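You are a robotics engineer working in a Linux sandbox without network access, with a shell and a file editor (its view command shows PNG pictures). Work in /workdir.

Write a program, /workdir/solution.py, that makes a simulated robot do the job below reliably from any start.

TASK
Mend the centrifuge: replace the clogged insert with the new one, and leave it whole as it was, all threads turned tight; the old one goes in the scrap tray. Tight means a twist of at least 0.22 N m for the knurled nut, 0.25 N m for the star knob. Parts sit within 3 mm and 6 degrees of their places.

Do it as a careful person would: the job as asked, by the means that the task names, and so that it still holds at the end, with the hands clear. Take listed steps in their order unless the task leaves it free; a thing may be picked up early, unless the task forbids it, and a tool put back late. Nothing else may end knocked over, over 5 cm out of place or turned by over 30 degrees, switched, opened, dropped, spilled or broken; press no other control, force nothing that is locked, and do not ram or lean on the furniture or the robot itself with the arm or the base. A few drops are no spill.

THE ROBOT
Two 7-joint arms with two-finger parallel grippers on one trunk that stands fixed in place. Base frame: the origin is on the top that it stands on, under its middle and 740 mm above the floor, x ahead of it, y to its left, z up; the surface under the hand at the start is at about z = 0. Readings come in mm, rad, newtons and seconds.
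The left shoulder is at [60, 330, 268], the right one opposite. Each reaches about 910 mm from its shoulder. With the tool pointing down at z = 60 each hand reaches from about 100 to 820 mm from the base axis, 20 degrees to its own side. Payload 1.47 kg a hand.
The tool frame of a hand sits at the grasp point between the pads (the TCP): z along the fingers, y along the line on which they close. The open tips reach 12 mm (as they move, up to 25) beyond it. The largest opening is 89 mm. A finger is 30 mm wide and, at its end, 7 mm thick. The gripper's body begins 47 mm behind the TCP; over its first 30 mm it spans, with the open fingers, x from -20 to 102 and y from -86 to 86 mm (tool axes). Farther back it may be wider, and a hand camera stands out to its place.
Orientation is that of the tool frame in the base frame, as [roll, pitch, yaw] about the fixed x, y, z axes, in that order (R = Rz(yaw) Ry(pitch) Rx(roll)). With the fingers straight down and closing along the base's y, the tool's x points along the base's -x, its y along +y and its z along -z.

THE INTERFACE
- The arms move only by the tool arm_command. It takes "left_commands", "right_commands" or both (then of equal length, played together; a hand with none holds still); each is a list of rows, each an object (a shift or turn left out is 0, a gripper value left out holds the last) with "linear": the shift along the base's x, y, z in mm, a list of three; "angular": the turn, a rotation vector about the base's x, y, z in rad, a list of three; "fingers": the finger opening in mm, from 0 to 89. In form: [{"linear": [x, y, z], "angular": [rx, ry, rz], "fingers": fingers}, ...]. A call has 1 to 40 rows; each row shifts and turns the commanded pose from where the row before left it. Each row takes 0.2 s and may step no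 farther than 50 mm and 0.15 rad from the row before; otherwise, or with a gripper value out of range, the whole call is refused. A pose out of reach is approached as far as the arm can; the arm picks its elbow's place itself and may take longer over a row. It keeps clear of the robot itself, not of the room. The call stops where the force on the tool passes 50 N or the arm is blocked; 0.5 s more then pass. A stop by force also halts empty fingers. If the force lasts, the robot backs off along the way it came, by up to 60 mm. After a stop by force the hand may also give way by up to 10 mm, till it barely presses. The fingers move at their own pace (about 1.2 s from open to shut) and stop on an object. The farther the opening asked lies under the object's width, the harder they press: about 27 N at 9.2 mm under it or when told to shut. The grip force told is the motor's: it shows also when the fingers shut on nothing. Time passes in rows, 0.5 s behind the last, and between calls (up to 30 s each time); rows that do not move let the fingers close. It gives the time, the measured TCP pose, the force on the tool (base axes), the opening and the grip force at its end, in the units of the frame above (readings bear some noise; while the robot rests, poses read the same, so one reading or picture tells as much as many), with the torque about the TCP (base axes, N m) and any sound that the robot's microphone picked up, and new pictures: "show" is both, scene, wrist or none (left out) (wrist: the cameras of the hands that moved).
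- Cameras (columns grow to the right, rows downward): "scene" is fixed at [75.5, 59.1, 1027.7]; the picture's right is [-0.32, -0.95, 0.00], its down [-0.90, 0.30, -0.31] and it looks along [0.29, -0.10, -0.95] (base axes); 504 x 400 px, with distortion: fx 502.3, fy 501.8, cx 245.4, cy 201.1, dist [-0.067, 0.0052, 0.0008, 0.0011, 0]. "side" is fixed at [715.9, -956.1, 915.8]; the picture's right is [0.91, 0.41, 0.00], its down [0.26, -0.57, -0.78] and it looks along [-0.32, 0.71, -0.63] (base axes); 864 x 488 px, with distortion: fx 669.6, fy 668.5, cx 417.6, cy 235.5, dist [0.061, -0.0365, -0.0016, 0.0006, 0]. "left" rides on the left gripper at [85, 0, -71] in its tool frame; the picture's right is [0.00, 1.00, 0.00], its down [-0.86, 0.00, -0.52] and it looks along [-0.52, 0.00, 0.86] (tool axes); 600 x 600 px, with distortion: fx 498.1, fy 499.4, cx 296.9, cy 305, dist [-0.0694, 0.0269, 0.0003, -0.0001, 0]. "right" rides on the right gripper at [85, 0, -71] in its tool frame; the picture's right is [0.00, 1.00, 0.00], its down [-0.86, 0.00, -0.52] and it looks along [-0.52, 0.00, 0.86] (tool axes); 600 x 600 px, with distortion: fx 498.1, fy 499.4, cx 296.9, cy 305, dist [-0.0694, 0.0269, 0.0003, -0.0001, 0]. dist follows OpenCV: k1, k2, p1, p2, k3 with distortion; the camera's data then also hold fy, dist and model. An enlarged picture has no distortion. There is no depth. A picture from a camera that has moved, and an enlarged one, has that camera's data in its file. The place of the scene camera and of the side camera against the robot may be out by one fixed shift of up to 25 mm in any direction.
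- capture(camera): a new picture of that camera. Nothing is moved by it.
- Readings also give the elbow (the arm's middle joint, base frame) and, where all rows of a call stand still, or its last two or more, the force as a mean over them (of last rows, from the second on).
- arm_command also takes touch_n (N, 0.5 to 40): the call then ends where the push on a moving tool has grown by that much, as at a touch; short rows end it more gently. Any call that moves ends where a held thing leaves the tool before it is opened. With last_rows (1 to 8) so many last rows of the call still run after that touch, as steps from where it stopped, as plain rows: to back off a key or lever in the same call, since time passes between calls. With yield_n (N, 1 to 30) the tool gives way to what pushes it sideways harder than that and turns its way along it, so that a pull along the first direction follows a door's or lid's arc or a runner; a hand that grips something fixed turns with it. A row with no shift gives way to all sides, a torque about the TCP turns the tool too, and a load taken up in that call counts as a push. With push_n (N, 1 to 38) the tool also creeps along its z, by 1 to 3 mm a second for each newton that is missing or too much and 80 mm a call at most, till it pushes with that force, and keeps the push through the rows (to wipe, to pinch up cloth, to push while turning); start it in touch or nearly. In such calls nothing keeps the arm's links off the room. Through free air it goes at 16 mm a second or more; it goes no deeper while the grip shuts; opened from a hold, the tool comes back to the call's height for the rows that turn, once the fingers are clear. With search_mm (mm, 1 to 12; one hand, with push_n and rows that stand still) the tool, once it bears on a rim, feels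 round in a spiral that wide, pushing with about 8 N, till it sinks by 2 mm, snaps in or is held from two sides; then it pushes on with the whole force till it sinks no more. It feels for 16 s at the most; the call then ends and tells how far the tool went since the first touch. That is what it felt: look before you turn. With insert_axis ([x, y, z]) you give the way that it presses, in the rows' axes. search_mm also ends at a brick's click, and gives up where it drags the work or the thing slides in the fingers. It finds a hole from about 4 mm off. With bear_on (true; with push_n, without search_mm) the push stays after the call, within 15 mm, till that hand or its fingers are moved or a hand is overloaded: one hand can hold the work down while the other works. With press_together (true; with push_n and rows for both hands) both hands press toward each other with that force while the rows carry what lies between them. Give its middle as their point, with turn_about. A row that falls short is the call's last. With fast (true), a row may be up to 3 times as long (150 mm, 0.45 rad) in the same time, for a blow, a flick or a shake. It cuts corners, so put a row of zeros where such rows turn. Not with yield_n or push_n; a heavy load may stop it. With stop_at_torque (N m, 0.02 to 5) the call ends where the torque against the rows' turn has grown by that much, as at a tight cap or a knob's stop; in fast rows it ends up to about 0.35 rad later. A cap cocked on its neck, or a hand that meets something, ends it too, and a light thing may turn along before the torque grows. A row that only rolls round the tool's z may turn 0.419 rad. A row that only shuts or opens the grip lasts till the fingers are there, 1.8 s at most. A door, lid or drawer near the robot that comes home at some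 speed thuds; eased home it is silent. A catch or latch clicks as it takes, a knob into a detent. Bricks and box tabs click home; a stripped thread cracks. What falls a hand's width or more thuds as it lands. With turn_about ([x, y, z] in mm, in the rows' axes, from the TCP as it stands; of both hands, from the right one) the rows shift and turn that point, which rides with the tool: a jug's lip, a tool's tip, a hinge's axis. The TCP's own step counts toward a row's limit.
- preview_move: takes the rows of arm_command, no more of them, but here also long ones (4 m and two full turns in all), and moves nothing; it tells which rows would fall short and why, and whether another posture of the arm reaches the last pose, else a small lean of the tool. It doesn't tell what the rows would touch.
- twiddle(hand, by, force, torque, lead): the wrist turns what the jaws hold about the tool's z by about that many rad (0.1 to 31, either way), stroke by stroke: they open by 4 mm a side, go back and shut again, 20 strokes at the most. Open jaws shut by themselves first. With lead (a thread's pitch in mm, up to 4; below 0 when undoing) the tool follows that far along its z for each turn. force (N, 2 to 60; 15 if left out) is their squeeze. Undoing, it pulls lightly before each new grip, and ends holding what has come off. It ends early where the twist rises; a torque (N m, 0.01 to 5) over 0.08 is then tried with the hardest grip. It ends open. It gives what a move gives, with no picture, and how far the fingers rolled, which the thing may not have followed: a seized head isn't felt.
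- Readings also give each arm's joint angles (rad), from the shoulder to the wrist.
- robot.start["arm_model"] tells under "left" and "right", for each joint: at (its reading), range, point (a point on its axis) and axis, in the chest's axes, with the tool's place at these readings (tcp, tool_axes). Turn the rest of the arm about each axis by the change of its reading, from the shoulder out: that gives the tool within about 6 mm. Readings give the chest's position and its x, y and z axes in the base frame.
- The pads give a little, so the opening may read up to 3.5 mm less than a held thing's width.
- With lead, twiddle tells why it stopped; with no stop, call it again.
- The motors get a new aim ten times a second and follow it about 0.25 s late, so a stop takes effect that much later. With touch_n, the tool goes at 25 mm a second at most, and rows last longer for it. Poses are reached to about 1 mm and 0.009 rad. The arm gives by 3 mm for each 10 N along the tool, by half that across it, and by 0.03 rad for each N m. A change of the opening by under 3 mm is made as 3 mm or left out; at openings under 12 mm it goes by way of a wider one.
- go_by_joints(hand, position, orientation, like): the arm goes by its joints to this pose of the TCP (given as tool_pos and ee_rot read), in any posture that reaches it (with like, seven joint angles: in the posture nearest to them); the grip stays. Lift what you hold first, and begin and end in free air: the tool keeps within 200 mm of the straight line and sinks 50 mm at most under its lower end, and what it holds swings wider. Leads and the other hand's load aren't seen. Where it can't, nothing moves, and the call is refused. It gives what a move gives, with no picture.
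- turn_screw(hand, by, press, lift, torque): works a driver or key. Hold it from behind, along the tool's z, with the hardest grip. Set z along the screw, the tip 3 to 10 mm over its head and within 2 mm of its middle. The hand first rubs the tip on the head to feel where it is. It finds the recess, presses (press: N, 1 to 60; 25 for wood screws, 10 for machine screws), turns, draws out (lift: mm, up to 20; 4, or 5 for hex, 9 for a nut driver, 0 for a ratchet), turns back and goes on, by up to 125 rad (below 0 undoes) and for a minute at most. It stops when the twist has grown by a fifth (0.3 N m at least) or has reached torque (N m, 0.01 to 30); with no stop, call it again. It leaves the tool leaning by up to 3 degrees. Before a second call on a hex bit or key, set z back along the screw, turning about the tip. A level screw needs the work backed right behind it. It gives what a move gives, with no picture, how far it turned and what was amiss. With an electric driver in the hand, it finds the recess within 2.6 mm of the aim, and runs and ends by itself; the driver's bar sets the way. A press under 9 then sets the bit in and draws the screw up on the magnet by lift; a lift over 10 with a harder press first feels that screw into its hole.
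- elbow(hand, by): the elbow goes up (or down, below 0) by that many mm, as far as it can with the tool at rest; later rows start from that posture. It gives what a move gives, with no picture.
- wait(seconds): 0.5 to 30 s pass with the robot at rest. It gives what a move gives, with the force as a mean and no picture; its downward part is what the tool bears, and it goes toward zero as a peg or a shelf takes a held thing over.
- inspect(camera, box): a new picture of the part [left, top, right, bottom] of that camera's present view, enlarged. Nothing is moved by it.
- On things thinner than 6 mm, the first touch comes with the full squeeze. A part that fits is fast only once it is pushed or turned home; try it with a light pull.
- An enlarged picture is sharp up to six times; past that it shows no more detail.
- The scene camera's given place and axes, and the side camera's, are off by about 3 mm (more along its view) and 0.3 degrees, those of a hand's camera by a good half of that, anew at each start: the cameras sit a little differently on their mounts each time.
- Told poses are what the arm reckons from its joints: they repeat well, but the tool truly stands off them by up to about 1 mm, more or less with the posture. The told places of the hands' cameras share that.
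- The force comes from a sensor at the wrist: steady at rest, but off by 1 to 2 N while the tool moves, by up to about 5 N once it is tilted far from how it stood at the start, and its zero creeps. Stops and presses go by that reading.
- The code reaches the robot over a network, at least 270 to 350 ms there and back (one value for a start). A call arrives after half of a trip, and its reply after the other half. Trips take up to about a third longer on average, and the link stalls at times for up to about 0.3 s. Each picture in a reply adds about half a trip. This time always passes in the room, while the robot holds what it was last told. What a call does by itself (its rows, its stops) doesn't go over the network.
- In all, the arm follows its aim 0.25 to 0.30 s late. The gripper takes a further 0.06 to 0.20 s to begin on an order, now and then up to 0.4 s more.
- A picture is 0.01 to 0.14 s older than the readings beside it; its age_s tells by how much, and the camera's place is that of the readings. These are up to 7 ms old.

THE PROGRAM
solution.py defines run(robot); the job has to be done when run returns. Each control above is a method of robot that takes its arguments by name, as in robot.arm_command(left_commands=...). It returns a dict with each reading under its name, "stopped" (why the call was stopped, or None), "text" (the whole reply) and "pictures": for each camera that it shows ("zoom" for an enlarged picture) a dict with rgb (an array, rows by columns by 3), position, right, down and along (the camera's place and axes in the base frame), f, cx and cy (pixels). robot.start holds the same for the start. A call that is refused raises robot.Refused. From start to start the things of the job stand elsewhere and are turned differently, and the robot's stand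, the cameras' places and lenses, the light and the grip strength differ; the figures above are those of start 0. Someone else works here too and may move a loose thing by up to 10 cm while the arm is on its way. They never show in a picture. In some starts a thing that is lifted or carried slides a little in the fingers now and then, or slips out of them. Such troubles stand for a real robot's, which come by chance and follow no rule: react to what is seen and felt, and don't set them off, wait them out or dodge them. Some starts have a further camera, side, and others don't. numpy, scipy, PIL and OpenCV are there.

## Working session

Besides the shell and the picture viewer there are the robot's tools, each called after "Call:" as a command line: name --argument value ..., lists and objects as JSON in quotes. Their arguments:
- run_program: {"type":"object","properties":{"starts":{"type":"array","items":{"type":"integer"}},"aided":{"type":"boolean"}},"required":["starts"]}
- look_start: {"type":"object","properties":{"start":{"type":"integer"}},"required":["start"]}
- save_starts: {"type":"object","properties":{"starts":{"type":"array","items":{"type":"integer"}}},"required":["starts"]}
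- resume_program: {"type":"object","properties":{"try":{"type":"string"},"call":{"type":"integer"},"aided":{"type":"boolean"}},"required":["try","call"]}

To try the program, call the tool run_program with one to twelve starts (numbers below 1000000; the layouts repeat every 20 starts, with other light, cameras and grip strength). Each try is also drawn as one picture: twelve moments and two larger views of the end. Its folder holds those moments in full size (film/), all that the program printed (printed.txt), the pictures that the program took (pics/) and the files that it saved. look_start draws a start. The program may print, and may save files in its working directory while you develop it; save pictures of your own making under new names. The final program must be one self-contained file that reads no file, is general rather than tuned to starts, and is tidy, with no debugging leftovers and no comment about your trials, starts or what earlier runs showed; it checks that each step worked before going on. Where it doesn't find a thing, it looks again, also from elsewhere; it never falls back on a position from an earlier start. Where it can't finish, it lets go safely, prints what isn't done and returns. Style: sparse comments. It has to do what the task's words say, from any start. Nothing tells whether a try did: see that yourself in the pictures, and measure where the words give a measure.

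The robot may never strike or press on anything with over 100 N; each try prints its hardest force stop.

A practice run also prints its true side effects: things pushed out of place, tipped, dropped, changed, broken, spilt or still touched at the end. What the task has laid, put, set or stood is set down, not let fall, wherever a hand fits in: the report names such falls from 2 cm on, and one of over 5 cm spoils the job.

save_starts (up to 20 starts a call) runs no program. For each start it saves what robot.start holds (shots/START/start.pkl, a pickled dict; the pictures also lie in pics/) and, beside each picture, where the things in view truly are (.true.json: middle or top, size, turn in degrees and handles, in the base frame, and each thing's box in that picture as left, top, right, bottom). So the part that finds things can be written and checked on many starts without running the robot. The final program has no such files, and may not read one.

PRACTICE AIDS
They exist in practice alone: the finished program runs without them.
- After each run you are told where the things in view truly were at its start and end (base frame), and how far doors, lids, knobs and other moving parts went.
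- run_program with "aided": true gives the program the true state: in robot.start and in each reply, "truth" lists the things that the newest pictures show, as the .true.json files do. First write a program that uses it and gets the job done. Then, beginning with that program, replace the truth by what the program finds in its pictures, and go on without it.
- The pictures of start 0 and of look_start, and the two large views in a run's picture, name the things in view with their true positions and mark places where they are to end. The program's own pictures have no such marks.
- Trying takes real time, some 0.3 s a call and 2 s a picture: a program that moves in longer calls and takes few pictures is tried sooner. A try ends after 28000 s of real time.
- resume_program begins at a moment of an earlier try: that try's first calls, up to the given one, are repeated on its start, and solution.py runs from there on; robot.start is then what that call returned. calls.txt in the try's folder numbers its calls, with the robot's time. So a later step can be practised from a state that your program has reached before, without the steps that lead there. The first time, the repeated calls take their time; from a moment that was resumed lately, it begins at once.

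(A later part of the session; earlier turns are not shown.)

```bash
cd /workdir/runs; ls 012_start3; cut -c1-170 012_start3/log.txt | awk 'NR<=75'
```

```text
calls.txt
dump.pkl
film
film.png
log.txt
pics
printed.txt
solution.py
0 #0 > stow left
7 #2   l send<follow<travel 28 [206.8, 733.7, 419.0] q7 -103 F [0.2, -0.4, 0.0] Tz 0.0 w 88.7 0.0  
7 #2 < travel left 0.0 = 110.0
7 #2 > survey
13 #4   r send<follow<travel 24 [313.7, 197.5, 419.9] q7 -1 F [0.1, 0.5, 0.3] Tz -0.02 w 88.7 0.1  
13 #4 < travel right -31.0 = -115.7
14 #5   r send<rest<overlook 3 [313.9, 197.3, 420.0] q7 -1 F [0.0, 0.5, 0.5] Tz -0.02 w 88.7 0.0  
18 #8   r send<follow<travel 10 [355.3, -26.0, 419.6] q7 -4 F [-0.1, 0.7, 0.6] Tz -0.04 w 88.7 0.0  
18 #8 < travel right -31.0 = -134.1
20 #9   r send<rest<overlook 3 [355.4, -25.6, 419.6] q7 -4 F [-0.1, 0.7, 0.5] Tz -0.04 w 88.7 0.1  
24 #12   r send<follow<travel 12 [394.9, -257.9, 419.7] q7 4 F [-0.5, 0.7, 0.3] Tz -0.07 w 88.7 0.1  
24 #12 < travel right -31.0 = -167.8
25 #13   r send<rest<overlook 3 [394.9, -257.7, 419.9] q7 4 F [-0.3, 0.8, 0.3] Tz -0.07 w 88.7 0.0  
30 #16   r send<follow<travel 12 [366.9, -465.6, 419.9] q7 14 F [-0.4, 0.9, 0.4] Tz -0.05 w 88.7 0.1  
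30 #16 < travel right -31.0 = -203.8
31 #17   r send<rest<overlook 3 [367.1, -465.3, 420.0] q7 14 F [-0.6, 0.7, 0.2] Tz -0.03 w 88.7 0.0  
31 #18 < find_knob = P([219.69, 102.18, 169.0] y-30 l0 s0.73)
31 #18 < find_knob = P([219.69, 102.18, 169.0] y-30 l0 s0.73)
31 #18 < find_knob = P([220.36, 101.62, 169.0] y-31 l0 s0.69)
31 #18 < find_knob = P([188.78, -166.45, 169.0] y14 l0 s0.18)
31 #18 < find_knob = P([346.45, -712.03, 169.0] y9 l0 s0.00)
31 #18 < find_tray = P([169.46, -138.15, 0.0] y-14 l0 s0.97)
31 #18 < find_upright new insert = P([324.25, 174.42, 0.0] y0 l0 s0.98)
56 #20   r send<follow<travel 31 [218.9, 101.7, 252.0] q7 -1 F [0.2, 0.1, -0.1] Tz 0.0 w 72.1 0.0  
56 #20 < travel right 0.0 55 72 = -110.3
58 #21   r send<follow<go 2 [219.7, 102.6, 250.6] q7 -1 F [0.0, 0.1, 0.1] Tz 0.0 w 72.1 0.0  
60 #22   r send<roll<survey 6 [220.1, 102.3, 250.4] q7 120 F [0.2, -0.1, -0.1] Tz 0.0 w 72.1 0.1  
61 #23   r send<rest<survey 3 [220.1, 102.3, 250.4] q7 119 F [-0.1, 0.0, -0.2] Tz -0.01 w 72.1 0.1  
64 #25   r send<roll<survey 6 [219.8, 102.6, 250.2] q7 -1 F [-0.1, 0.0, 0.1] Tz 0.0 w 72.1 0.0  
65 #26   r send<rest<survey 3 [219.8, 102.6, 250.2] q7 -0 F [-0.2, -0.2, -0.1] Tz 0.0 w 72.1 0.1  
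68 #28   r send<roll<survey 6 [220.2, 102.4, 250.0] q7 -121 F [-0.1, 0.0, -0.2] Tz 0.0 w 72.1 0.1  
69 #29   r send<rest<survey 3 [220.1, 102.4, 249.9] q7 -121 F [-0.1, 0.0, 0.1] Tz 0.0 w 72.1 0.1  
69 #30 < calibrate P([219.69, 102.18, 169.0] y-30 l0 s0.73) = P([219.77, 100.35, 169.0] y-30 l0 s0.80)
69 #30 > plan
69 #30 > park star knob
69 #30 > take_off star knob
75 #32   r send<follow<travel 17 [220.0, 100.7, 226.6] q7 -1 F [-0.1, -0.1, 0.2] Tz 0.01 w 72.1 0.1  
75 #32 < travel right 0.0 24.0 72 = -110.4
76 #33   r send<follow<go 2 [220.0, 100.7, 226.6] q7 -1 F [0.0, -0.1, 0.1] Tz 0.0 w 72.1 0.0  
78 #34   r send<follow<go 2 [220.0, 100.7, 226.6] q7 -1 F [-0.1, -0.1, 0.3] Tz 0.01 w 72.1 0.2  
79 #35   r send<follow<go 2 [219.6, 99.9, 226.6] q7 -1 F [-0.2, 0.1, 0.1] Tz 0.0 w 72.1 0.0  
81 #36   r send<feel<take_off 2 [219.6, 99.8, 196.2] q7 -0 F [-0.2, 0.2, 0.2] Tz 0.0 w 72.1 0.0  
82 #37   r send<follow<go 2 [220.1, 100.3, 195.9] q7 -0 F [-0.1, 0.0, 0.1] Tz -0.01 w 72.1 0.0  
84 #38   r send<follow<go 2 [220.1, 100.3, 195.9] q7 -0 F [0.0, 0.2, 0.1] Tz 0.0 w 72.1 0.0  
85 #39   r send<follow<go 2 [220.1, 100.3, 195.9] q7 -0 F [-0.1, 0.1, 0.0] Tz 0.0 w 72.1 0.0  
85 #40    sight KNOB P([220.1, 100.37, 169.2] y-30 l0 s0.72) d [0.33, 0.02, 0.2]
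87 #41   r send<follow<go 2 [218.6, 100.1, 195.7] q7 -0 F [-0.2, -0.1, 0.0] Tz -0.01 w 72.1 0.0  
88 #42   r send<follow<go 2 [220.2, 100.4, 196.6] q7 -0 F [-0.1, 0.0, 0.2] Tz 0.0 w 72.1 0.0  
90 #43   r send<follow<go 2 [220.1, 100.3, 195.8] q7 -0 F [-0.2, -0.1, 0.0] Tz 0.0 w 72.1 0.1  
90 #43 > unscrew star knob
91 #44   r send<rest<unscrew 3 [220.1, 100.3, 195.9] q7 -0 F [-0.3, -0.2, 0.0] Tz -0.01 w 72.1 0.0  
93 #45   r send<roll<unscrew 5 [219.9, 100.2, 195.7] q7 100 F [-0.2, 0.0, 0.2] Tz 0.0 w 72.1 0.0  
96 #46   r send<fingers<close_on 1 [220.1, 100.6, 196.5] q7 100 F [-0.3, 0.0, 0.3] Tz -0.01 w 42.3 27.7  
99 #47   r send<roll<unscrew 11 [220.8, 100.7, 197.4] q7 -140 F [2.3, 2.9, -1.1] Tz -0.05 w 42.3 26.7  
100 #48   r send<fingers<release 1 [219.9, 100.0, 197.5] q7 -140 F [-0.1, 0.0, 0.1] Tz 0.0 w 71.6 0.1  
103 #49   r send<roll<unscrew 11 [219.5, 100.1, 197.1] q7 100 F [-0.4, 0.2, 0.1] Tz 0.0 w 71.6 0.0  
106 #50   r send<fingers<close_on 1 [220.4, 100.4, 196.9] q7 99 F [1.5, 2.9, 0.1] Tz 0.0 w 42.3 27.5  
109 #51   r send<roll<unscrew 11 [220.5, 100.4, 198.0] q7 -141 F [-0.2, -0.2, 0.4] Tz 0.04 w 42.3 27.7  
110 #52   r send<fingers<release 1 [220.4, 100.4, 198.0] q7 -141 F [-0.3, -0.1, -0.1] Tz 0.0 w 71.6 0.1  
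114 #53   r send<roll<unscrew 11 [220.1, 100.0, 197.9] q7 100 F [-0.4, -0.2, 0.1] Tz 0.02 w 71.6 0.1  
116 #54   r send<fingers<close_on 1 [220.3, 100.6, 198.0] q7 99 F [-0.1, 0.0, 0.3] Tz 0.04 w 42.3 27.7  
119 #55   r send<roll<unscrew 11 [220.6, 100.5, 199.1] q7 -141 F [2.0, 2.7, -0.8] Tz -0.03 w 42.3 27.1  
120 #56   r send<fingers<release 1 [220.0, 99.7, 198.9] q7 -141 F [-0.3, 0.0, 0.1] Tz -0.01 w 71.6 0.1  
124 #57   r send<roll<unscrew 11 [219.6, 100.0, 199.1] q7 99 F [-0.5, 0.0, 0.0] Tz 0.0 w 71.6 0.0  
126 #58   r send<fingers<close_on 1 [219.9, 100.7, 199.4] q7 99 F [-0.2, 0.2, 0.3] Tz 0.0 w 42.3 27.1  
129 #59   r send<roll<unscrew 11 [220.9, 100.8, 200.4] q7 -141 F [3.4, 1.4, -0.7] Tz -0.03 w 42.3 26.9  
131 #60   r send<fingers<release 1 [220.9, 100.8, 200.4] q7 -141 F [-0.3, 0.0, 0.1] Tz 0.0 w 71.6 0.1  
134 #61   r send<roll<unscrew 11 [219.4, 100.4, 200.0] q7 99 F [-0.2, -0.2, 0.1] Tz 0.0 w 71.6 0.1  
137 #62   r send<fingers<close_on 1 [219.7, 100.9, 200.3] q7 99 F [-4.3, -1.5, 2.2] Tz 0.0 w 42.3 26.8  
140 #63   r send<roll<unscrew 11 [220.9, 101.0, 201.3] q7 -141 F [3.0, 1.6, -0.3] Tz -0.04 w 42.3 27.2  
141 #64   r send<fingers<release 1 [219.7, 100.6, 201.2] q7 -141 F [-0.2, 0.0, 0.2] Tz 0.0 w 71.6 0.1  
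144 #65   r send<roll<unscrew 11 [219.8, 100.1, 201.7] q7 99 F [-0.4, 0.0, 0.0] Tz 0.0 w 71.6 0.1  
147 #66   r send<fingers<close_on 1 [220.3, 100.6, 201.7] q7 99 F [-0.3, 0.4, 0.6] Tz -0.01 w 42.3 26.9  
150 #67   r send<roll<unscrew 11 [220.6, 100.6, 202.8] q7 -142 F [1.8, 2.7, -0.9] Tz -0.04 w 42.3 27.6  
151 #68   r send<fingers<release 1 [219.7, 99.9, 202.8] q7 -141 F [-0.3, 0.0, 0.1] Tz 0.0 w 71.6 0.0  
```

```bash
cd /workdir/runs; sh_() { sed -e 's/send<//; s/follow<//; s/, /,/g' | cut -c1-150; }; awk 'NR>75' 012_start3/log.txt | sh_ | grep -v "fingers<release\|rest<screw_down 3.*w 7" | sed -n '1,30p;50,175p'
```

```text
155 #69   r roll<unscrew 11 [219.9,100.1,202.3] q7 99 F [-0.6,0.1,0.1] Tz 0.01 w 71.6 0.0  
157 #70   r fingers<close_on 1 [220.2,100.5,202.6] q7 99 F [-0.2,0.4,0.4] Tz 0.0 w 42.3 27.4  
160 #71   r roll<unscrew 11 [220.4,100.6,203.6] q7 -142 F [1.1,3.2,-0.9] Tz -0.04 w 42.3 27.4  
162 #72   r is_threaded<g 4 [220.4,100.6,203.6] q7 -142 F [2.3,6.3,-6.8] Tz -0.04 w 42.3 27.3  
163 #73   r is_threaded<g 1 [220.4,100.6,203.6] q7 -142 F [1.1,3.3,-0.8] Tz -0.04 w 42.3 27.4  
163 #73 < is_threaded -0.0 = True
167 #75   r roll<unscrew 11 [220.0,100.3,203.8] q7 98 F [-0.4,0.1,0.0] Tz 0.01 w 71.6 0.1  
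170 #76   r fingers<close_on 1 [220.2,100.8,203.9] q7 98 F [-0.5,0.0,0.3] Tz 0.0 w 42.3 27.0  
173 #77   r roll<unscrew 11 [220.9,100.6,205.2] q7 -142 F [2.5,1.2,-0.5] Tz -0.04 w 42.3 26.8  
175 #78   r is_threaded<g 4 [220.9,100.6,205.2] q7 -142 F [2.3,4.4,-4.8] Tz -0.03 w 42.3 27.3  
176 #79   r is_threaded<g 1 [220.9,100.6,205.2] q7 -142 F [2.6,1.1,-0.6] Tz 0.0 w 42.3 27.7  
176 #79 < is_threaded -0.0 = True
181 #81   r roll<unscrew 14 [219.5,100.6,204.3] q7 158 F [-0.6,0.3,0.2] Tz 0.01 w 71.6 0.0  
184 #82   r fingers<close_on 1 [220.4,100.1,204.3] q7 158 F [-0.4,0.0,0.2] Tz 0.01 w 42.3 27.3  
187 #83   r roll<unscrew 14 [219.8,100.2,205.8] q7 -142 F [0.0,0.1,0.0] Tz 0.0 w 42.3 27.4  
189 #84   r is_threaded<g 4 [219.8,100.3,208.4] q7 -142 F [-0.4,0.1,-0.6] Tz 0.0 w 42.3 26.8  
190 #85   r is_threaded<g 1 [219.6,100.4,206.0] q7 -142 F [-0.5,0.3,-0.3] Tz 0.0 w 42.3 27.4  
190 #85 < is_threaded -0.0 = False
190 #86    sight_load KNOB P([219.24,100.58,179.24] y31 l1 s0.82) d [-0.74,0.33,0.04]
192 #87   r feel<take_off 1 [219.4,100.2,216.4] q7 -142 F [-0.3,0.3,-0.2] Tz 0.0 w 42.3 27.5  
193 #88   r go 2 [220.1,99.9,230.9] q7 -143 F [-0.7,0.3,-0.6] Tz 0.0 w 42.3 27.3  
193 #89    sight_load KNOB P([219.21,100.19,204.52] y31 l0 s0.79) d [-0.53,0.25,0.38]
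193 #89 > set_down right star knob
203 #91   r travel 40 [474.8,-125.0,72.3] q7 3 F [-0.7,0.3,-0.4] Tz 0.0 w 42.3 27.3  
203 #91 < travel right 0.0 44.4 = -153.7
203 #92    sight_load KNOB P([473.71,-125.46,45.39] y-154 l0 s0.71) d [-1.96,-0.1,-0.53]
208 #93   r feel<set_down 11 [475.2,-124.9,27.3] q7 5 F [-0.7,0.2,0.4] Tz 0.0 w 42.3 27.3 stopped in row 10 (right hand): the force on the tool change
210 #95    sight KNOB P([474.16,-125.57,0.0] y-154 l0 s0.69) d [0.45,-0.11,0.0]
212 #96   r go 3 [474.8,-124.9,62.5] q7 3 F [-0.7,0.0,0.1] Tz 0.0 w 71.6 0.1  
212 #96 > install star knob
237 #113   r go 2 [219.4,99.8,227.2] q7 -1 F [-0.5,0.3,-0.3] Tz 0.0 w 42.3 27.1  
237 #114    sight_load KNOB P([219.28,100.69,200.62] y-111 l1 s0.83) d [-0.24,0.5,0.73]
239 #115   r go 2 [220.2,99.3,227.0] q7 -1 F [-0.5,0.3,-0.5] Tz 0.0 w 42.3 26.7  
240 #116   r go 2 [220.1,99.3,226.9] q7 -1 F [-0.4,0.3,-0.5] Tz 0.0 w 42.3 27.5  
241 #117   r go 2 [219.3,99.9,225.6] q7 -1 F [-0.7,0.2,-0.4] Tz 0.0 w 42.3 27.0  
245 #118   r feel<put_on 13 [220.1,99.4,205.1] q7 -0 F [-0.2,-0.1,0.4] Tz -0.01 w 42.3 27.2 stopped in row 13 (right hand): the force on the tool chan
245 #118 > start_thread star knob
246 #119   r go 2 [219.6,99.7,206.9] q7 -1 F [0.4,-0.8,-0.7] Tz 0.01 w 42.3 26.5  
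248 #120   r rest<start_thread 3 [219.7,99.7,206.9] q7 -1 F [-0.3,0.2,-0.4] Tz 0.01 w 42.3 27.4  
250 #121   r roll<start_thread 6 [220.9,100.4,207.8] q7 -120 F [3.0,1.9,-1.8] Tz -0.01 w 42.3 27.3  
251 #122   r feel<start_thread 6 [221.3,100.6,205.3] q7 -120 F [2.9,1.0,-0.8] Tz 0.01 w 42.3 27.7 stopped in row 4 (right hand): the force on the tool
257 #123   r roll<start_thread 21 [219.5,101.5,204.1] q7 120 F [-0.4,2.8,3.4] Tz 0.04 w 42.3 27.5  
258 #124   r start_thread<g 1 [219.5,101.5,204.1] q7 120 F [-0.1,4.6,-0.1] Tz -0.02 w 42.3 27.0  
260 #125   r is_threaded<g 4 [219.5,101.5,204.1] q7 120 F [1.0,7.0,-4.8] Tz -0.01 w 42.3 26.8  
261 #126   r is_threaded<g 1 [219.6,101.5,204.1] q7 120 F [0.2,5.0,-0.4] Tz -0.01 w 42.3 27.2  
261 #126 < is_threaded 0.4 = True
261 #126 > screw_down star knob
266 #128   r roll<screw_down 11 [219.5,100.0,203.4] q7 -119 F [-0.5,0.4,0.0] Tz 0.0 w 71.6 0.0  
268 #130    sight KNOB P([219.11,100.6,178.06] y129 l1 s0.85) d [-1.19,-0.66,0.54]
270 #131   r go 2 [220.8,100.5,205.4] q7 -119 F [-0.4,0.5,-0.1] Tz 0.01 w 71.6 0.0  
271 #132   r go 2 [219.4,100.2,205.2] q7 -119 F [-0.4,0.4,0.0] Tz 0.0 w 71.6 0.0  
272 #133   r go 2 [219.4,100.2,205.2] q7 -119 F [-0.6,0.4,-0.1] Tz 0.0 w 71.6 0.1  
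274 #134   r roll<screw_down 1 [219.4,100.2,205.2] q7 -120 F [-0.4,0.4,-0.1] Tz 0.0 w 71.6 0.0  
277 #136   r fingers<close_on 1 [219.4,100.4,205.3] q7 -120 F [-0.5,0.1,0.1] Tz 0.0 w 42.3 27.2  
281 #137   r roll<screw_down 11 [221.0,99.5,204.3] q7 120 F [2.5,-2.1,1.2] Tz 0.02 w 42.3 27.8  
286 #139   r roll<screw_down 11 [219.2,100.3,203.3] q7 -120 F [-0.6,0.4,0.2] Tz 0.0 w 71.6 0.0  
287 #141    sight KNOB P([219.2,100.02,177.16] y-112 l1 s0.83) d [-1.7,0.14,0.1]
289 #142   r go 2 [220.1,99.6,204.5] q7 -120 F [-0.6,0.3,0.1] Tz 0.0 w 71.6 0.0  
290 #143   r go 2 [219.9,101.5,204.6] q7 -119 F [-0.5,0.2,0.0] Tz 0.0 w 71.6 0.0  
292 #144   r go 2 [220.2,99.6,204.5] q7 -120 F [-0.6,0.3,0.2] Tz 0.01 w 71.6 0.0  
293 #145   r roll<screw_down 1 [220.1,99.7,204.4] q7 -119 F [-0.7,0.2,0.0] Tz 0.0 w 71.6 0.1  
297 #147   r fingers<close_on 1 [220.0,100.2,204.4] q7 -119 F [0.9,3.7,-0.1] Tz 0.0 w 42.3 27.6  
300 #148   r roll<screw_down 11 [220.7,100.2,203.6] q7 122 F [2.2,1.6,1.9] Tz 0.03 w 42.3 27.4  
305 #150   r roll<screw_down 11 [219.9,99.6,203.0] q7 -118 F [-0.5,0.2,-0.2] Tz 0.0 w 72.1 0.1  
306 #152    sight KNOB P([220.24,100.49,175.39] y7 l1 s0.82) d [-0.5,0.45,-0.97]
308 #153   r go 2 [219.8,99.8,203.0] q7 -118 F [-0.5,0.4,-0.1] Tz 0.0 w 72.1 0.1  
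309 #154   r go 2 [219.3,101.1,201.7] q7 -118 F [-0.7,0.3,-0.1] Tz 0.0 w 72.1 0.1  
311 #155   r go 2 [219.8,99.9,201.8] q7 -118 F [-0.6,0.4,-0.2] Tz 0.0 w 72.1 0.1  
312 #156   r roll<screw_down 1 [219.8,99.9,201.7] q7 -118 F [-0.7,0.3,-0.1] Tz 0.0 w 72.1 0.1  
316 #158   r fingers<close_on 1 [220.0,100.2,202.8] q7 -118 F [-0.8,0.5,0.2] Tz -0.01 w 42.3 27.8  
319 #159   r roll<screw_down 11 [220.7,100.2,202.0] q7 122 F [-0.7,0.0,3.3] Tz 0.04 w 42.3 26.7  
324 #161   r roll<screw_down 11 [220.2,99.9,201.3] q7 -118 F [-0.5,0.1,-0.3] Tz 0.0 w 71.6 0.1  
326 #163    sight KNOB P([219.0,100.16,175.17] y128 l1 s0.86) d [-1.65,0.19,0.58]
328 #164   r go 2 [219.3,100.6,202.4] q7 -117 F [-0.7,0.3,-0.1] Tz -0.01 w 71.6 0.1  
329 #165   r go 2 [220.1,99.8,201.4] q7 -118 F [-0.5,0.2,-0.3] Tz -0.01 w 71.6 0.1  
330 #166   r go 2 [219.8,101.2,202.5] q7 -117 F [-0.7,0.3,-0.3] Tz 0.0 w 71.6 0.1  
331 #167   r roll<screw_down 1 [219.9,101.1,202.5] q7 -119 F [-0.6,0.3,0.0] Tz 0.0 w 71.6 0.1  
335 #169   r fingers<close_on 1 [220.2,100.7,202.6] q7 -119 F [-0.5,0.1,-0.1] Tz -0.01 w 42.3 27.3  
339 #170   r roll<screw_down 11 [220.6,100.2,201.6] q7 121 F [1.5,-1.1,-0.3] Tz 0.04 w 42.3 27.2  
344 #172   r roll<screw_down 11 [219.9,100.7,201.6] q7 -119 F [-0.6,0.2,-0.3] Tz 0.0 w 72.1 0.0  
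345 #174    sight KNOB P([219.06,100.28,174.07] y-113 l1 s0.81) d [-1.99,0.28,-0.1]
347 #175   r go 2 [219.6,99.9,200.7] q7 -119 F [-0.4,0.5,-0.2] Tz 0.0 w 72.1 0.1  
349 #176   r go 2 [220.0,100.7,201.4] q7 -119 F [-0.5,0.4,-0.1] Tz 0.0 w 72.1 0.0  
350 #177   r go 2 [220.0,100.7,201.4] q7 -119 F [-0.6,0.1,-0.2] Tz 0.0 w 72.1 0.1  
351 #178   r roll<screw_down 1 [220.0,100.7,201.3] q7 -118 F [-0.5,0.3,-0.2] Tz 0.0 w 72.1 0.0  
355 #180   r fingers<close_on 1 [220.0,100.5,201.4] q7 -118 F [-0.4,0.2,-0.2] Tz 0.01 w 42.8 27.0  
358 #181   r roll<screw_down 11 [220.7,100.2,200.5] q7 123 F [0.9,-1.1,3.1] Tz 0.04 w 42.8 27.9  
363 #183   r roll<screw_down 11 [219.6,100.4,200.3] q7 -117 F [-0.7,0.2,-0.1] Tz 0.0 w 72.1 0.1  
364 #185    sight KNOB P([220.31,100.58,172.09] y8 l1 s0.83) d [-0.63,0.45,-1.07]
366 #186   r go 2 [219.7,100.0,199.1] q7 -117 F [-0.6,0.3,-0.3] Tz 0.0 w 72.1 0.0  
368 #187   r go 2 [219.7,100.0,199.1] q7 -117 F [-0.5,0.4,-0.3] Tz 0.0 w 72.1 0.0  
369 #188   r go 2 [220.2,100.9,199.0] q7 -116 F [-0.6,0.0,-0.2] Tz 0.0 w 72.1 0.2  
370 #189   r roll<screw_down 1 [220.2,100.9,199.1] q7 -119 F [-0.5,0.3,-0.2] Tz 0.0 w 72.1 0.0  
374 #191   r fingers<close_on 1 [220.4,100.5,199.1] q7 -118 F [1.3,-1.5,0.1] Tz 0.01 w 42.3 27.2  
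378 #192   r roll<screw_down 11 [220.5,100.4,198.2] q7 121 F [1.1,-2.9,2.4] Tz 0.02 w 42.3 27.1  
383 #194   r roll<screw_down 11 [219.9,100.5,197.7] q7 -119 F [-0.5,0.7,-0.1] Tz -0.01 w 71.6 0.0  
385 #196    sight KNOB P([218.75,100.67,172.13] y129 l1 s0.83) d [-2.13,0.65,0.94]
387 #197   r go 2 [219.9,100.5,198.8] q7 -119 F [-0.6,0.1,-0.4] Tz 0.0 w 71.6 0.1  
388 #198   r go 2 [219.9,100.5,198.7] q7 -119 F [-0.4,0.4,-0.2] Tz -0.01 w 71.6 0.0  
389 #199   r go 2 [219.9,100.6,199.8] q7 -119 F [-0.3,0.4,-0.2] Tz 0.0 w 71.6 0.1  
390 #200   r roll<screw_down 1 [219.9,100.5,199.7] q7 -119 F [-0.5,0.4,0.0] Tz 0.0 w 71.6 0.1  
394 #202   r fingers<close_on 1 [219.9,100.4,199.7] q7 -119 F [-0.3,0.3,-0.2] Tz -0.01 w 42.3 27.4  
397 #203   r roll<screw_down 11 [220.7,100.0,198.9] q7 121 F [2.6,2.0,-0.2] Tz -0.01 w 42.3 27.3  
402 #205   r roll<screw_down 11 [220.0,100.2,198.3] q7 -119 F [-0.7,0.3,0.0] Tz -0.01 w 72.1 0.0  
403 #207    sight KNOB P([218.65,100.04,171.25] y-113 l1 s0.81) d [-2.12,0.08,-0.08]
405 #208   r go 2 [219.3,100.7,198.4] q7 -119 F [-0.5,0.2,0.2] Tz 0.0 w 72.1 0.1  
406 #209   r go 2 [220.0,100.3,198.2] q7 -119 F [-0.7,0.4,0.1] Tz 0.0 w 72.1 0.0  
408 #210   r roll<screw_down 1 [219.9,100.3,198.1] q7 -118 F [-0.4,0.4,0.0] Tz -0.01 w 72.1 0.0  
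411 #212   r fingers<close_on 1 [219.9,100.6,198.3] q7 -118 F [1.0,2.9,0.0] Tz 0.03 w 42.8 27.5  
420 #213   r roll<screw_down 40 [220.6,100.7,197.7] q7 40 F [2.0,5.8,-0.2] Tz 0.04 w 42.8 27.1  
426 #214   r roll<screw_down 21 [220.6,100.3,197.4] q7 122 F [2.1,4.7,0.0] Tz 0.02 w 42.8 26.8  
431 #216   r roll<screw_down 11 [219.8,99.7,198.1] q7 -118 F [-0.4,0.2,0.0] Tz 0.0 w 72.1 0.1  
432 #218    sight KNOB P([219.96,100.53,169.08] y8 l1 s0.81) d [-0.85,0.2,-1.27]
434 #219   r go 2 [219.6,101.0,196.2] q7 -118 F [-0.2,0.1,0.2] Tz 0.0 w 72.1 0.2  
436 #220   r go 2 [219.9,99.5,196.4] q7 -118 F [-0.4,0.2,0.1] Tz 0.0 w 72.1 0.1  
437 #221   r go 2 [219.4,101.0,196.2] q7 -118 F [-0.3,0.2,0.1] Tz 0.0 w 72.1 0.0  
438 #222   r roll<screw_down 1 [219.3,101.1,196.2] q7 -118 F [-0.4,0.0,0.2] Tz 0.0 w 72.1 0.1  
442 #224   r fingers<close_on 1 [219.6,100.3,196.1] q7 -118 F [-0.4,0.1,0.2] Tz 0.03 w 42.3 27.9  
444 #225   r roll<screw_down 40 [219.6,100.5,196.0] q7 -102 F [-0.6,0.2,0.4] Tz -0.05 w 42.3 27.2 stopped in row 6 (right hand): the torque grew by th
445 #226   r rest<screw_down 3 [219.6,100.5,196.0] q7 -102 F [-0.7,0.2,0.3] Tz -0.06 w 42.3 27.0  
446 #227   r roll<screw_down 1 [219.6,100.5,196.0] q7 -100 F [-0.2,0.0,0.1] Tz 0.09 w 42.3 27.5  
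448 #228   r rest<screw_down 3 [219.6,100.5,196.0] q7 -100 F [-0.3,0.2,0.2] Tz 0.05 w 42.3 27.3  
449 #229   r roll<screw_down 1 [219.6,100.5,196.0] q7 -98 F [-0.2,-0.2,0.2] Tz 0.1 w 42.3 28.2  
450 #230   r rest<screw_down 3 [219.6,100.5,196.0] q7 -98 F [-0.2,0.2,0.1] Tz 0.04 w 42.3 27.6  
452 #231   r roll<screw_down 1 [219.6,100.6,196.0] q7 -96 F [0.0,-0.1,0.2] Tz 0.07 w 42.3 27.6  
453 #232   r rest<screw_down 3 [219.6,100.6,196.0] q7 -96 F [-0.3,0.1,0.2] Tz 0.02 w 42.3 27.9  
454 #233   r roll<screw_down 1 [219.6,100.6,196.0] q7 -94 F [0.2,0.3,0.0] Tz -0.11 w 42.3 27.2  
456 #234   r rest<screw_down 3 [219.6,100.6,196.0] q7 -94 F [-0.5,0.4,0.1] Tz 0.1 w 42.3 27.6  
457 #235   r roll<screw_down 1 [219.6,100.6,196.0] q7 -93 F [-1.2,0.3,1.1] Tz 0.35 w 42.3 27.7  
458 #236   r rest<screw_down 3 [219.6,100.6,196.0] q7 -92 F [0.1,0.0,0.5] Tz 0.07 w 42.3 27.1  
459 #237   r roll<screw_down 1 [219.6,100.6,196.0] q7 -91 F [0.5,-0.3,0.5] Tz 0.27 w 42.3 27.6  
461 #238   r rest<screw_down 3 [219.6,100.6,196.0] q7 -90 F [-1.1,0.2,0.7] Tz 0.17 w 42.3 27.4  
462 #239   r roll<screw_down 1 [219.6,100.7,195.9] q7 -89 F [0.5,2.1,0.1] Tz 0.48 w 42.3 27.1  
463 #240   r rest<screw_down 3 [219.6,100.7,195.7] q7 -89 F [1.7,4.4,0.1] Tz 0.24 w 42.3 27.9  
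464 #241   r roll<screw_down 1 [219.6,100.8,195.4] q7 -87 F [3.5,5.2,-0.9] Tz 0.38 w 42.8 27.4  
466 #242   r rest<screw_down 3 [219.6,100.8,195.4] q7 -87 F [-2.4,-3.4,0.4] Tz 0.38 w 42.8 28.3  
467 #243   r roll<screw_down 1 [219.6,100.8,195.5] q7 -85 F [-0.5,-1.2,0.1] Tz 0.41 w 42.8 27.2  
468 #244   r rest<screw_down 3 [219.6,100.8,195.6] q7 -85 F [-0.3,-2.2,1.2] Tz 0.41 w 42.8 27.4  
470 #246    sight KNOB P([220.23,100.72,169.33] y35 l1 s0.80) d [0.46,0.38,0.33]
472 #247   r go 3 [220.1,100.5,230.6] q7 -85 F [-0.3,0.1,-0.1] Tz 0.0 w 72.1 0.0  
472 #247 mount [0.2,0.36,-1.01] axis [219.77435722 100.34752435   0.        ]
```

```bash
cd /workdir/runs; sh_() { sed -e 's/send<//; s/follow<//; s/, /,/g' | cut -c1-190; }; tail -16 012_start12/log.txt | sh_; echo; grep -A22 "> set_down" 012_start0/log.txt | sh_; grep find_upright 012_start0/log.txt
```

```text
175 #74   r roll<unscrew 11 [270.0,-149.6,204.2] q7 -115 F [-6.4,-0.8,0.1] Tz -0.01 w 42.3 27.7  
178 #75   r fingers<release 1 [270.1,-149.6,204.2] q7 -115 F [0.0,-0.2,-0.2] Tz -0.01 w 71.8 0.1  
181 #76   r roll<unscrew 11 [270.4,-149.2,204.7] q7 90 F [-0.2,-0.4,-0.2] Tz -0.01 w 71.8 0.0  
183 #77   r fingers<close_on 1 [269.8,-149.3,205.3] q7 90 F [-0.1,-0.1,0.1] Tz -0.01 w 42.3 27.4  
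186 #78   r roll<unscrew 11 [270.3,-150.1,206.1] q7 -115 F [-0.9,-3.1,1.8] Tz -0.05 w 42.3 27.5  
188 #79   r is_threaded<g 4 [270.3,-150.1,206.1] q7 -115 F [0.9,-2.5,-2.4] Tz -0.01 w 42.3 27.0  
189 #80   r is_threaded<g 1 [270.3,-150.1,206.1] q7 -115 F [-0.9,-4.2,2.0] Tz -0.02 w 42.3 27.4  
189 #80 < is_threaded 0.2 = False
189 #81    sight_load KNOB P([269.51,-148.73,179.29] y-28 l1 s0.72) d [-0.19,0.97,3.29]
191 #82   r feel<take_off 1 [270.3,-150.1,206.1] q7 -115 F [-0.6,-0.5,0.2] Tz 0.03 w 42.3 26.6 stopped in row 1 (right hand): the force on the tool changed by as much as was asked; the  
191 #82 ! take_off the star knob does not come off
191 #82 ! park the star knob does not come off
191 #82 > recover star knob
193 #83   r feel<recover 2 [270.3,-150.2,206.1] q7 -114 F [0.0,-0.2,-0.5] Tz 0.01 w 42.3 27.6 stopped in row 1 (right hand): the force on the tool changed by as much as was asked; the  
193 #83 ! recover the hand is caught
193 #83 mount [-0.04,1.31,1.27] axis [ 270.4855346  -149.17376427    0.        ]

205 #95 > set_down right star knob
212 #97   r travel 23 [225.7,75.5,98.9] q7 29 F [-0.2,-0.3,-0.1] Tz 0.0 w 42.4 26.0  
212 #97 < travel right 0.0 44.8 = -142.2
212 #98    sight_load KNOB P([226.34,76.67,70.85] y99 l0 s0.81) d [-0.6,0.39,-1.25]
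218 #99   r feel<set_down 13 [225.6,75.7,28.6] q7 25 F [-0.7,0.1,1.0] Tz 0.0 w 42.4 26.6 stopped in row 12 (right hand): the force on the tool changed by as much as was asked; the 
219 #100   r fingers<release 1 [225.6,75.7,28.6] q7 25 F [-0.4,0.1,0.9] Tz -0.01 w 72.0 0.0  
219 #101    sight KNOB P([225.8,76.21,0.0] y98 l0 s0.60) d [-0.54,-0.46,0.0]
222 #102   r go 3 [225.1,75.2,64.0] q7 27 F [-0.3,0.2,0.5] Tz -0.01 w 72.0 0.0  
222 #102 > install star knob
222 #102 > pick_up right star knob
223 #104   r travel 3 [226.3,75.9,89.3] q7 28 F [-0.5,-0.2,0.2] Tz 0.0 w 72.0 0.0  
223 #104 < travel right 0.0 50.0 72 = -141.6
225 #105   r feel<pick_up 1 [226.3,75.6,77.4] q7 27 F [-0.5,-0.1,0.8] Tz 0.0 w 71.6 0.1  
225 #106    sight KNOB P([225.5,76.02,-0.0] y98 l0 s0.66) d [-0.3,-0.19,-0.0]
227 #107   r roll<pick_up 1 [226.2,75.6,77.5] q7 27 F [-0.3,-0.1,0.7] Tz -0.01 w 71.6 0.0  
228 #108   r go 2 [225.7,77.0,77.6] q7 27 F [-0.1,-0.3,0.5] Tz 0.0 w 72.0 0.1  
229 #109   r go 2 [225.1,76.0,77.8] q7 27 F [-0.3,-0.2,0.7] Tz 0.0 w 72.0 0.1  
230 #110   r go 2 [225.3,75.8,76.5] q7 27 F [-0.3,-0.1,0.6] Tz 0.0 w 71.6 0.1  
233 #111   r feel<pick_up 3 [226.1,75.8,27.4] q7 25 F [-0.3,-0.2,0.7] Tz 0.0 w 71.6 0.1  
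233 #112    sight KNOB P([224.87,76.26,-0.0] y99 l0 s0.54) d [-0.63,0.24,0.0]
233 #112 ! pick_up the star knob is not where it was
233 #112 ! install the star knob is not where it was
233 #112 > recover star knob
33 #18 < find_upright new insert = P([353.31, 93.04, 0.0] y0 l0 s0.97)
243 #118 < find_upright star knob = None
248 #122 < find_upright star knob = None
254 #126 < find_upright star knob = None
260 #130 < find_upright star knob = None
267 #134 < find_upright star knob = None
276 #138 < find_upright star knob = None
283 #142 < find_upright star knob = None
289 #146 < find_upright star knob = None
296 #150 < find_upright star knob = None
306 #154 < find_upright star knob = None
320 #159 < find_upright star knob = None
```

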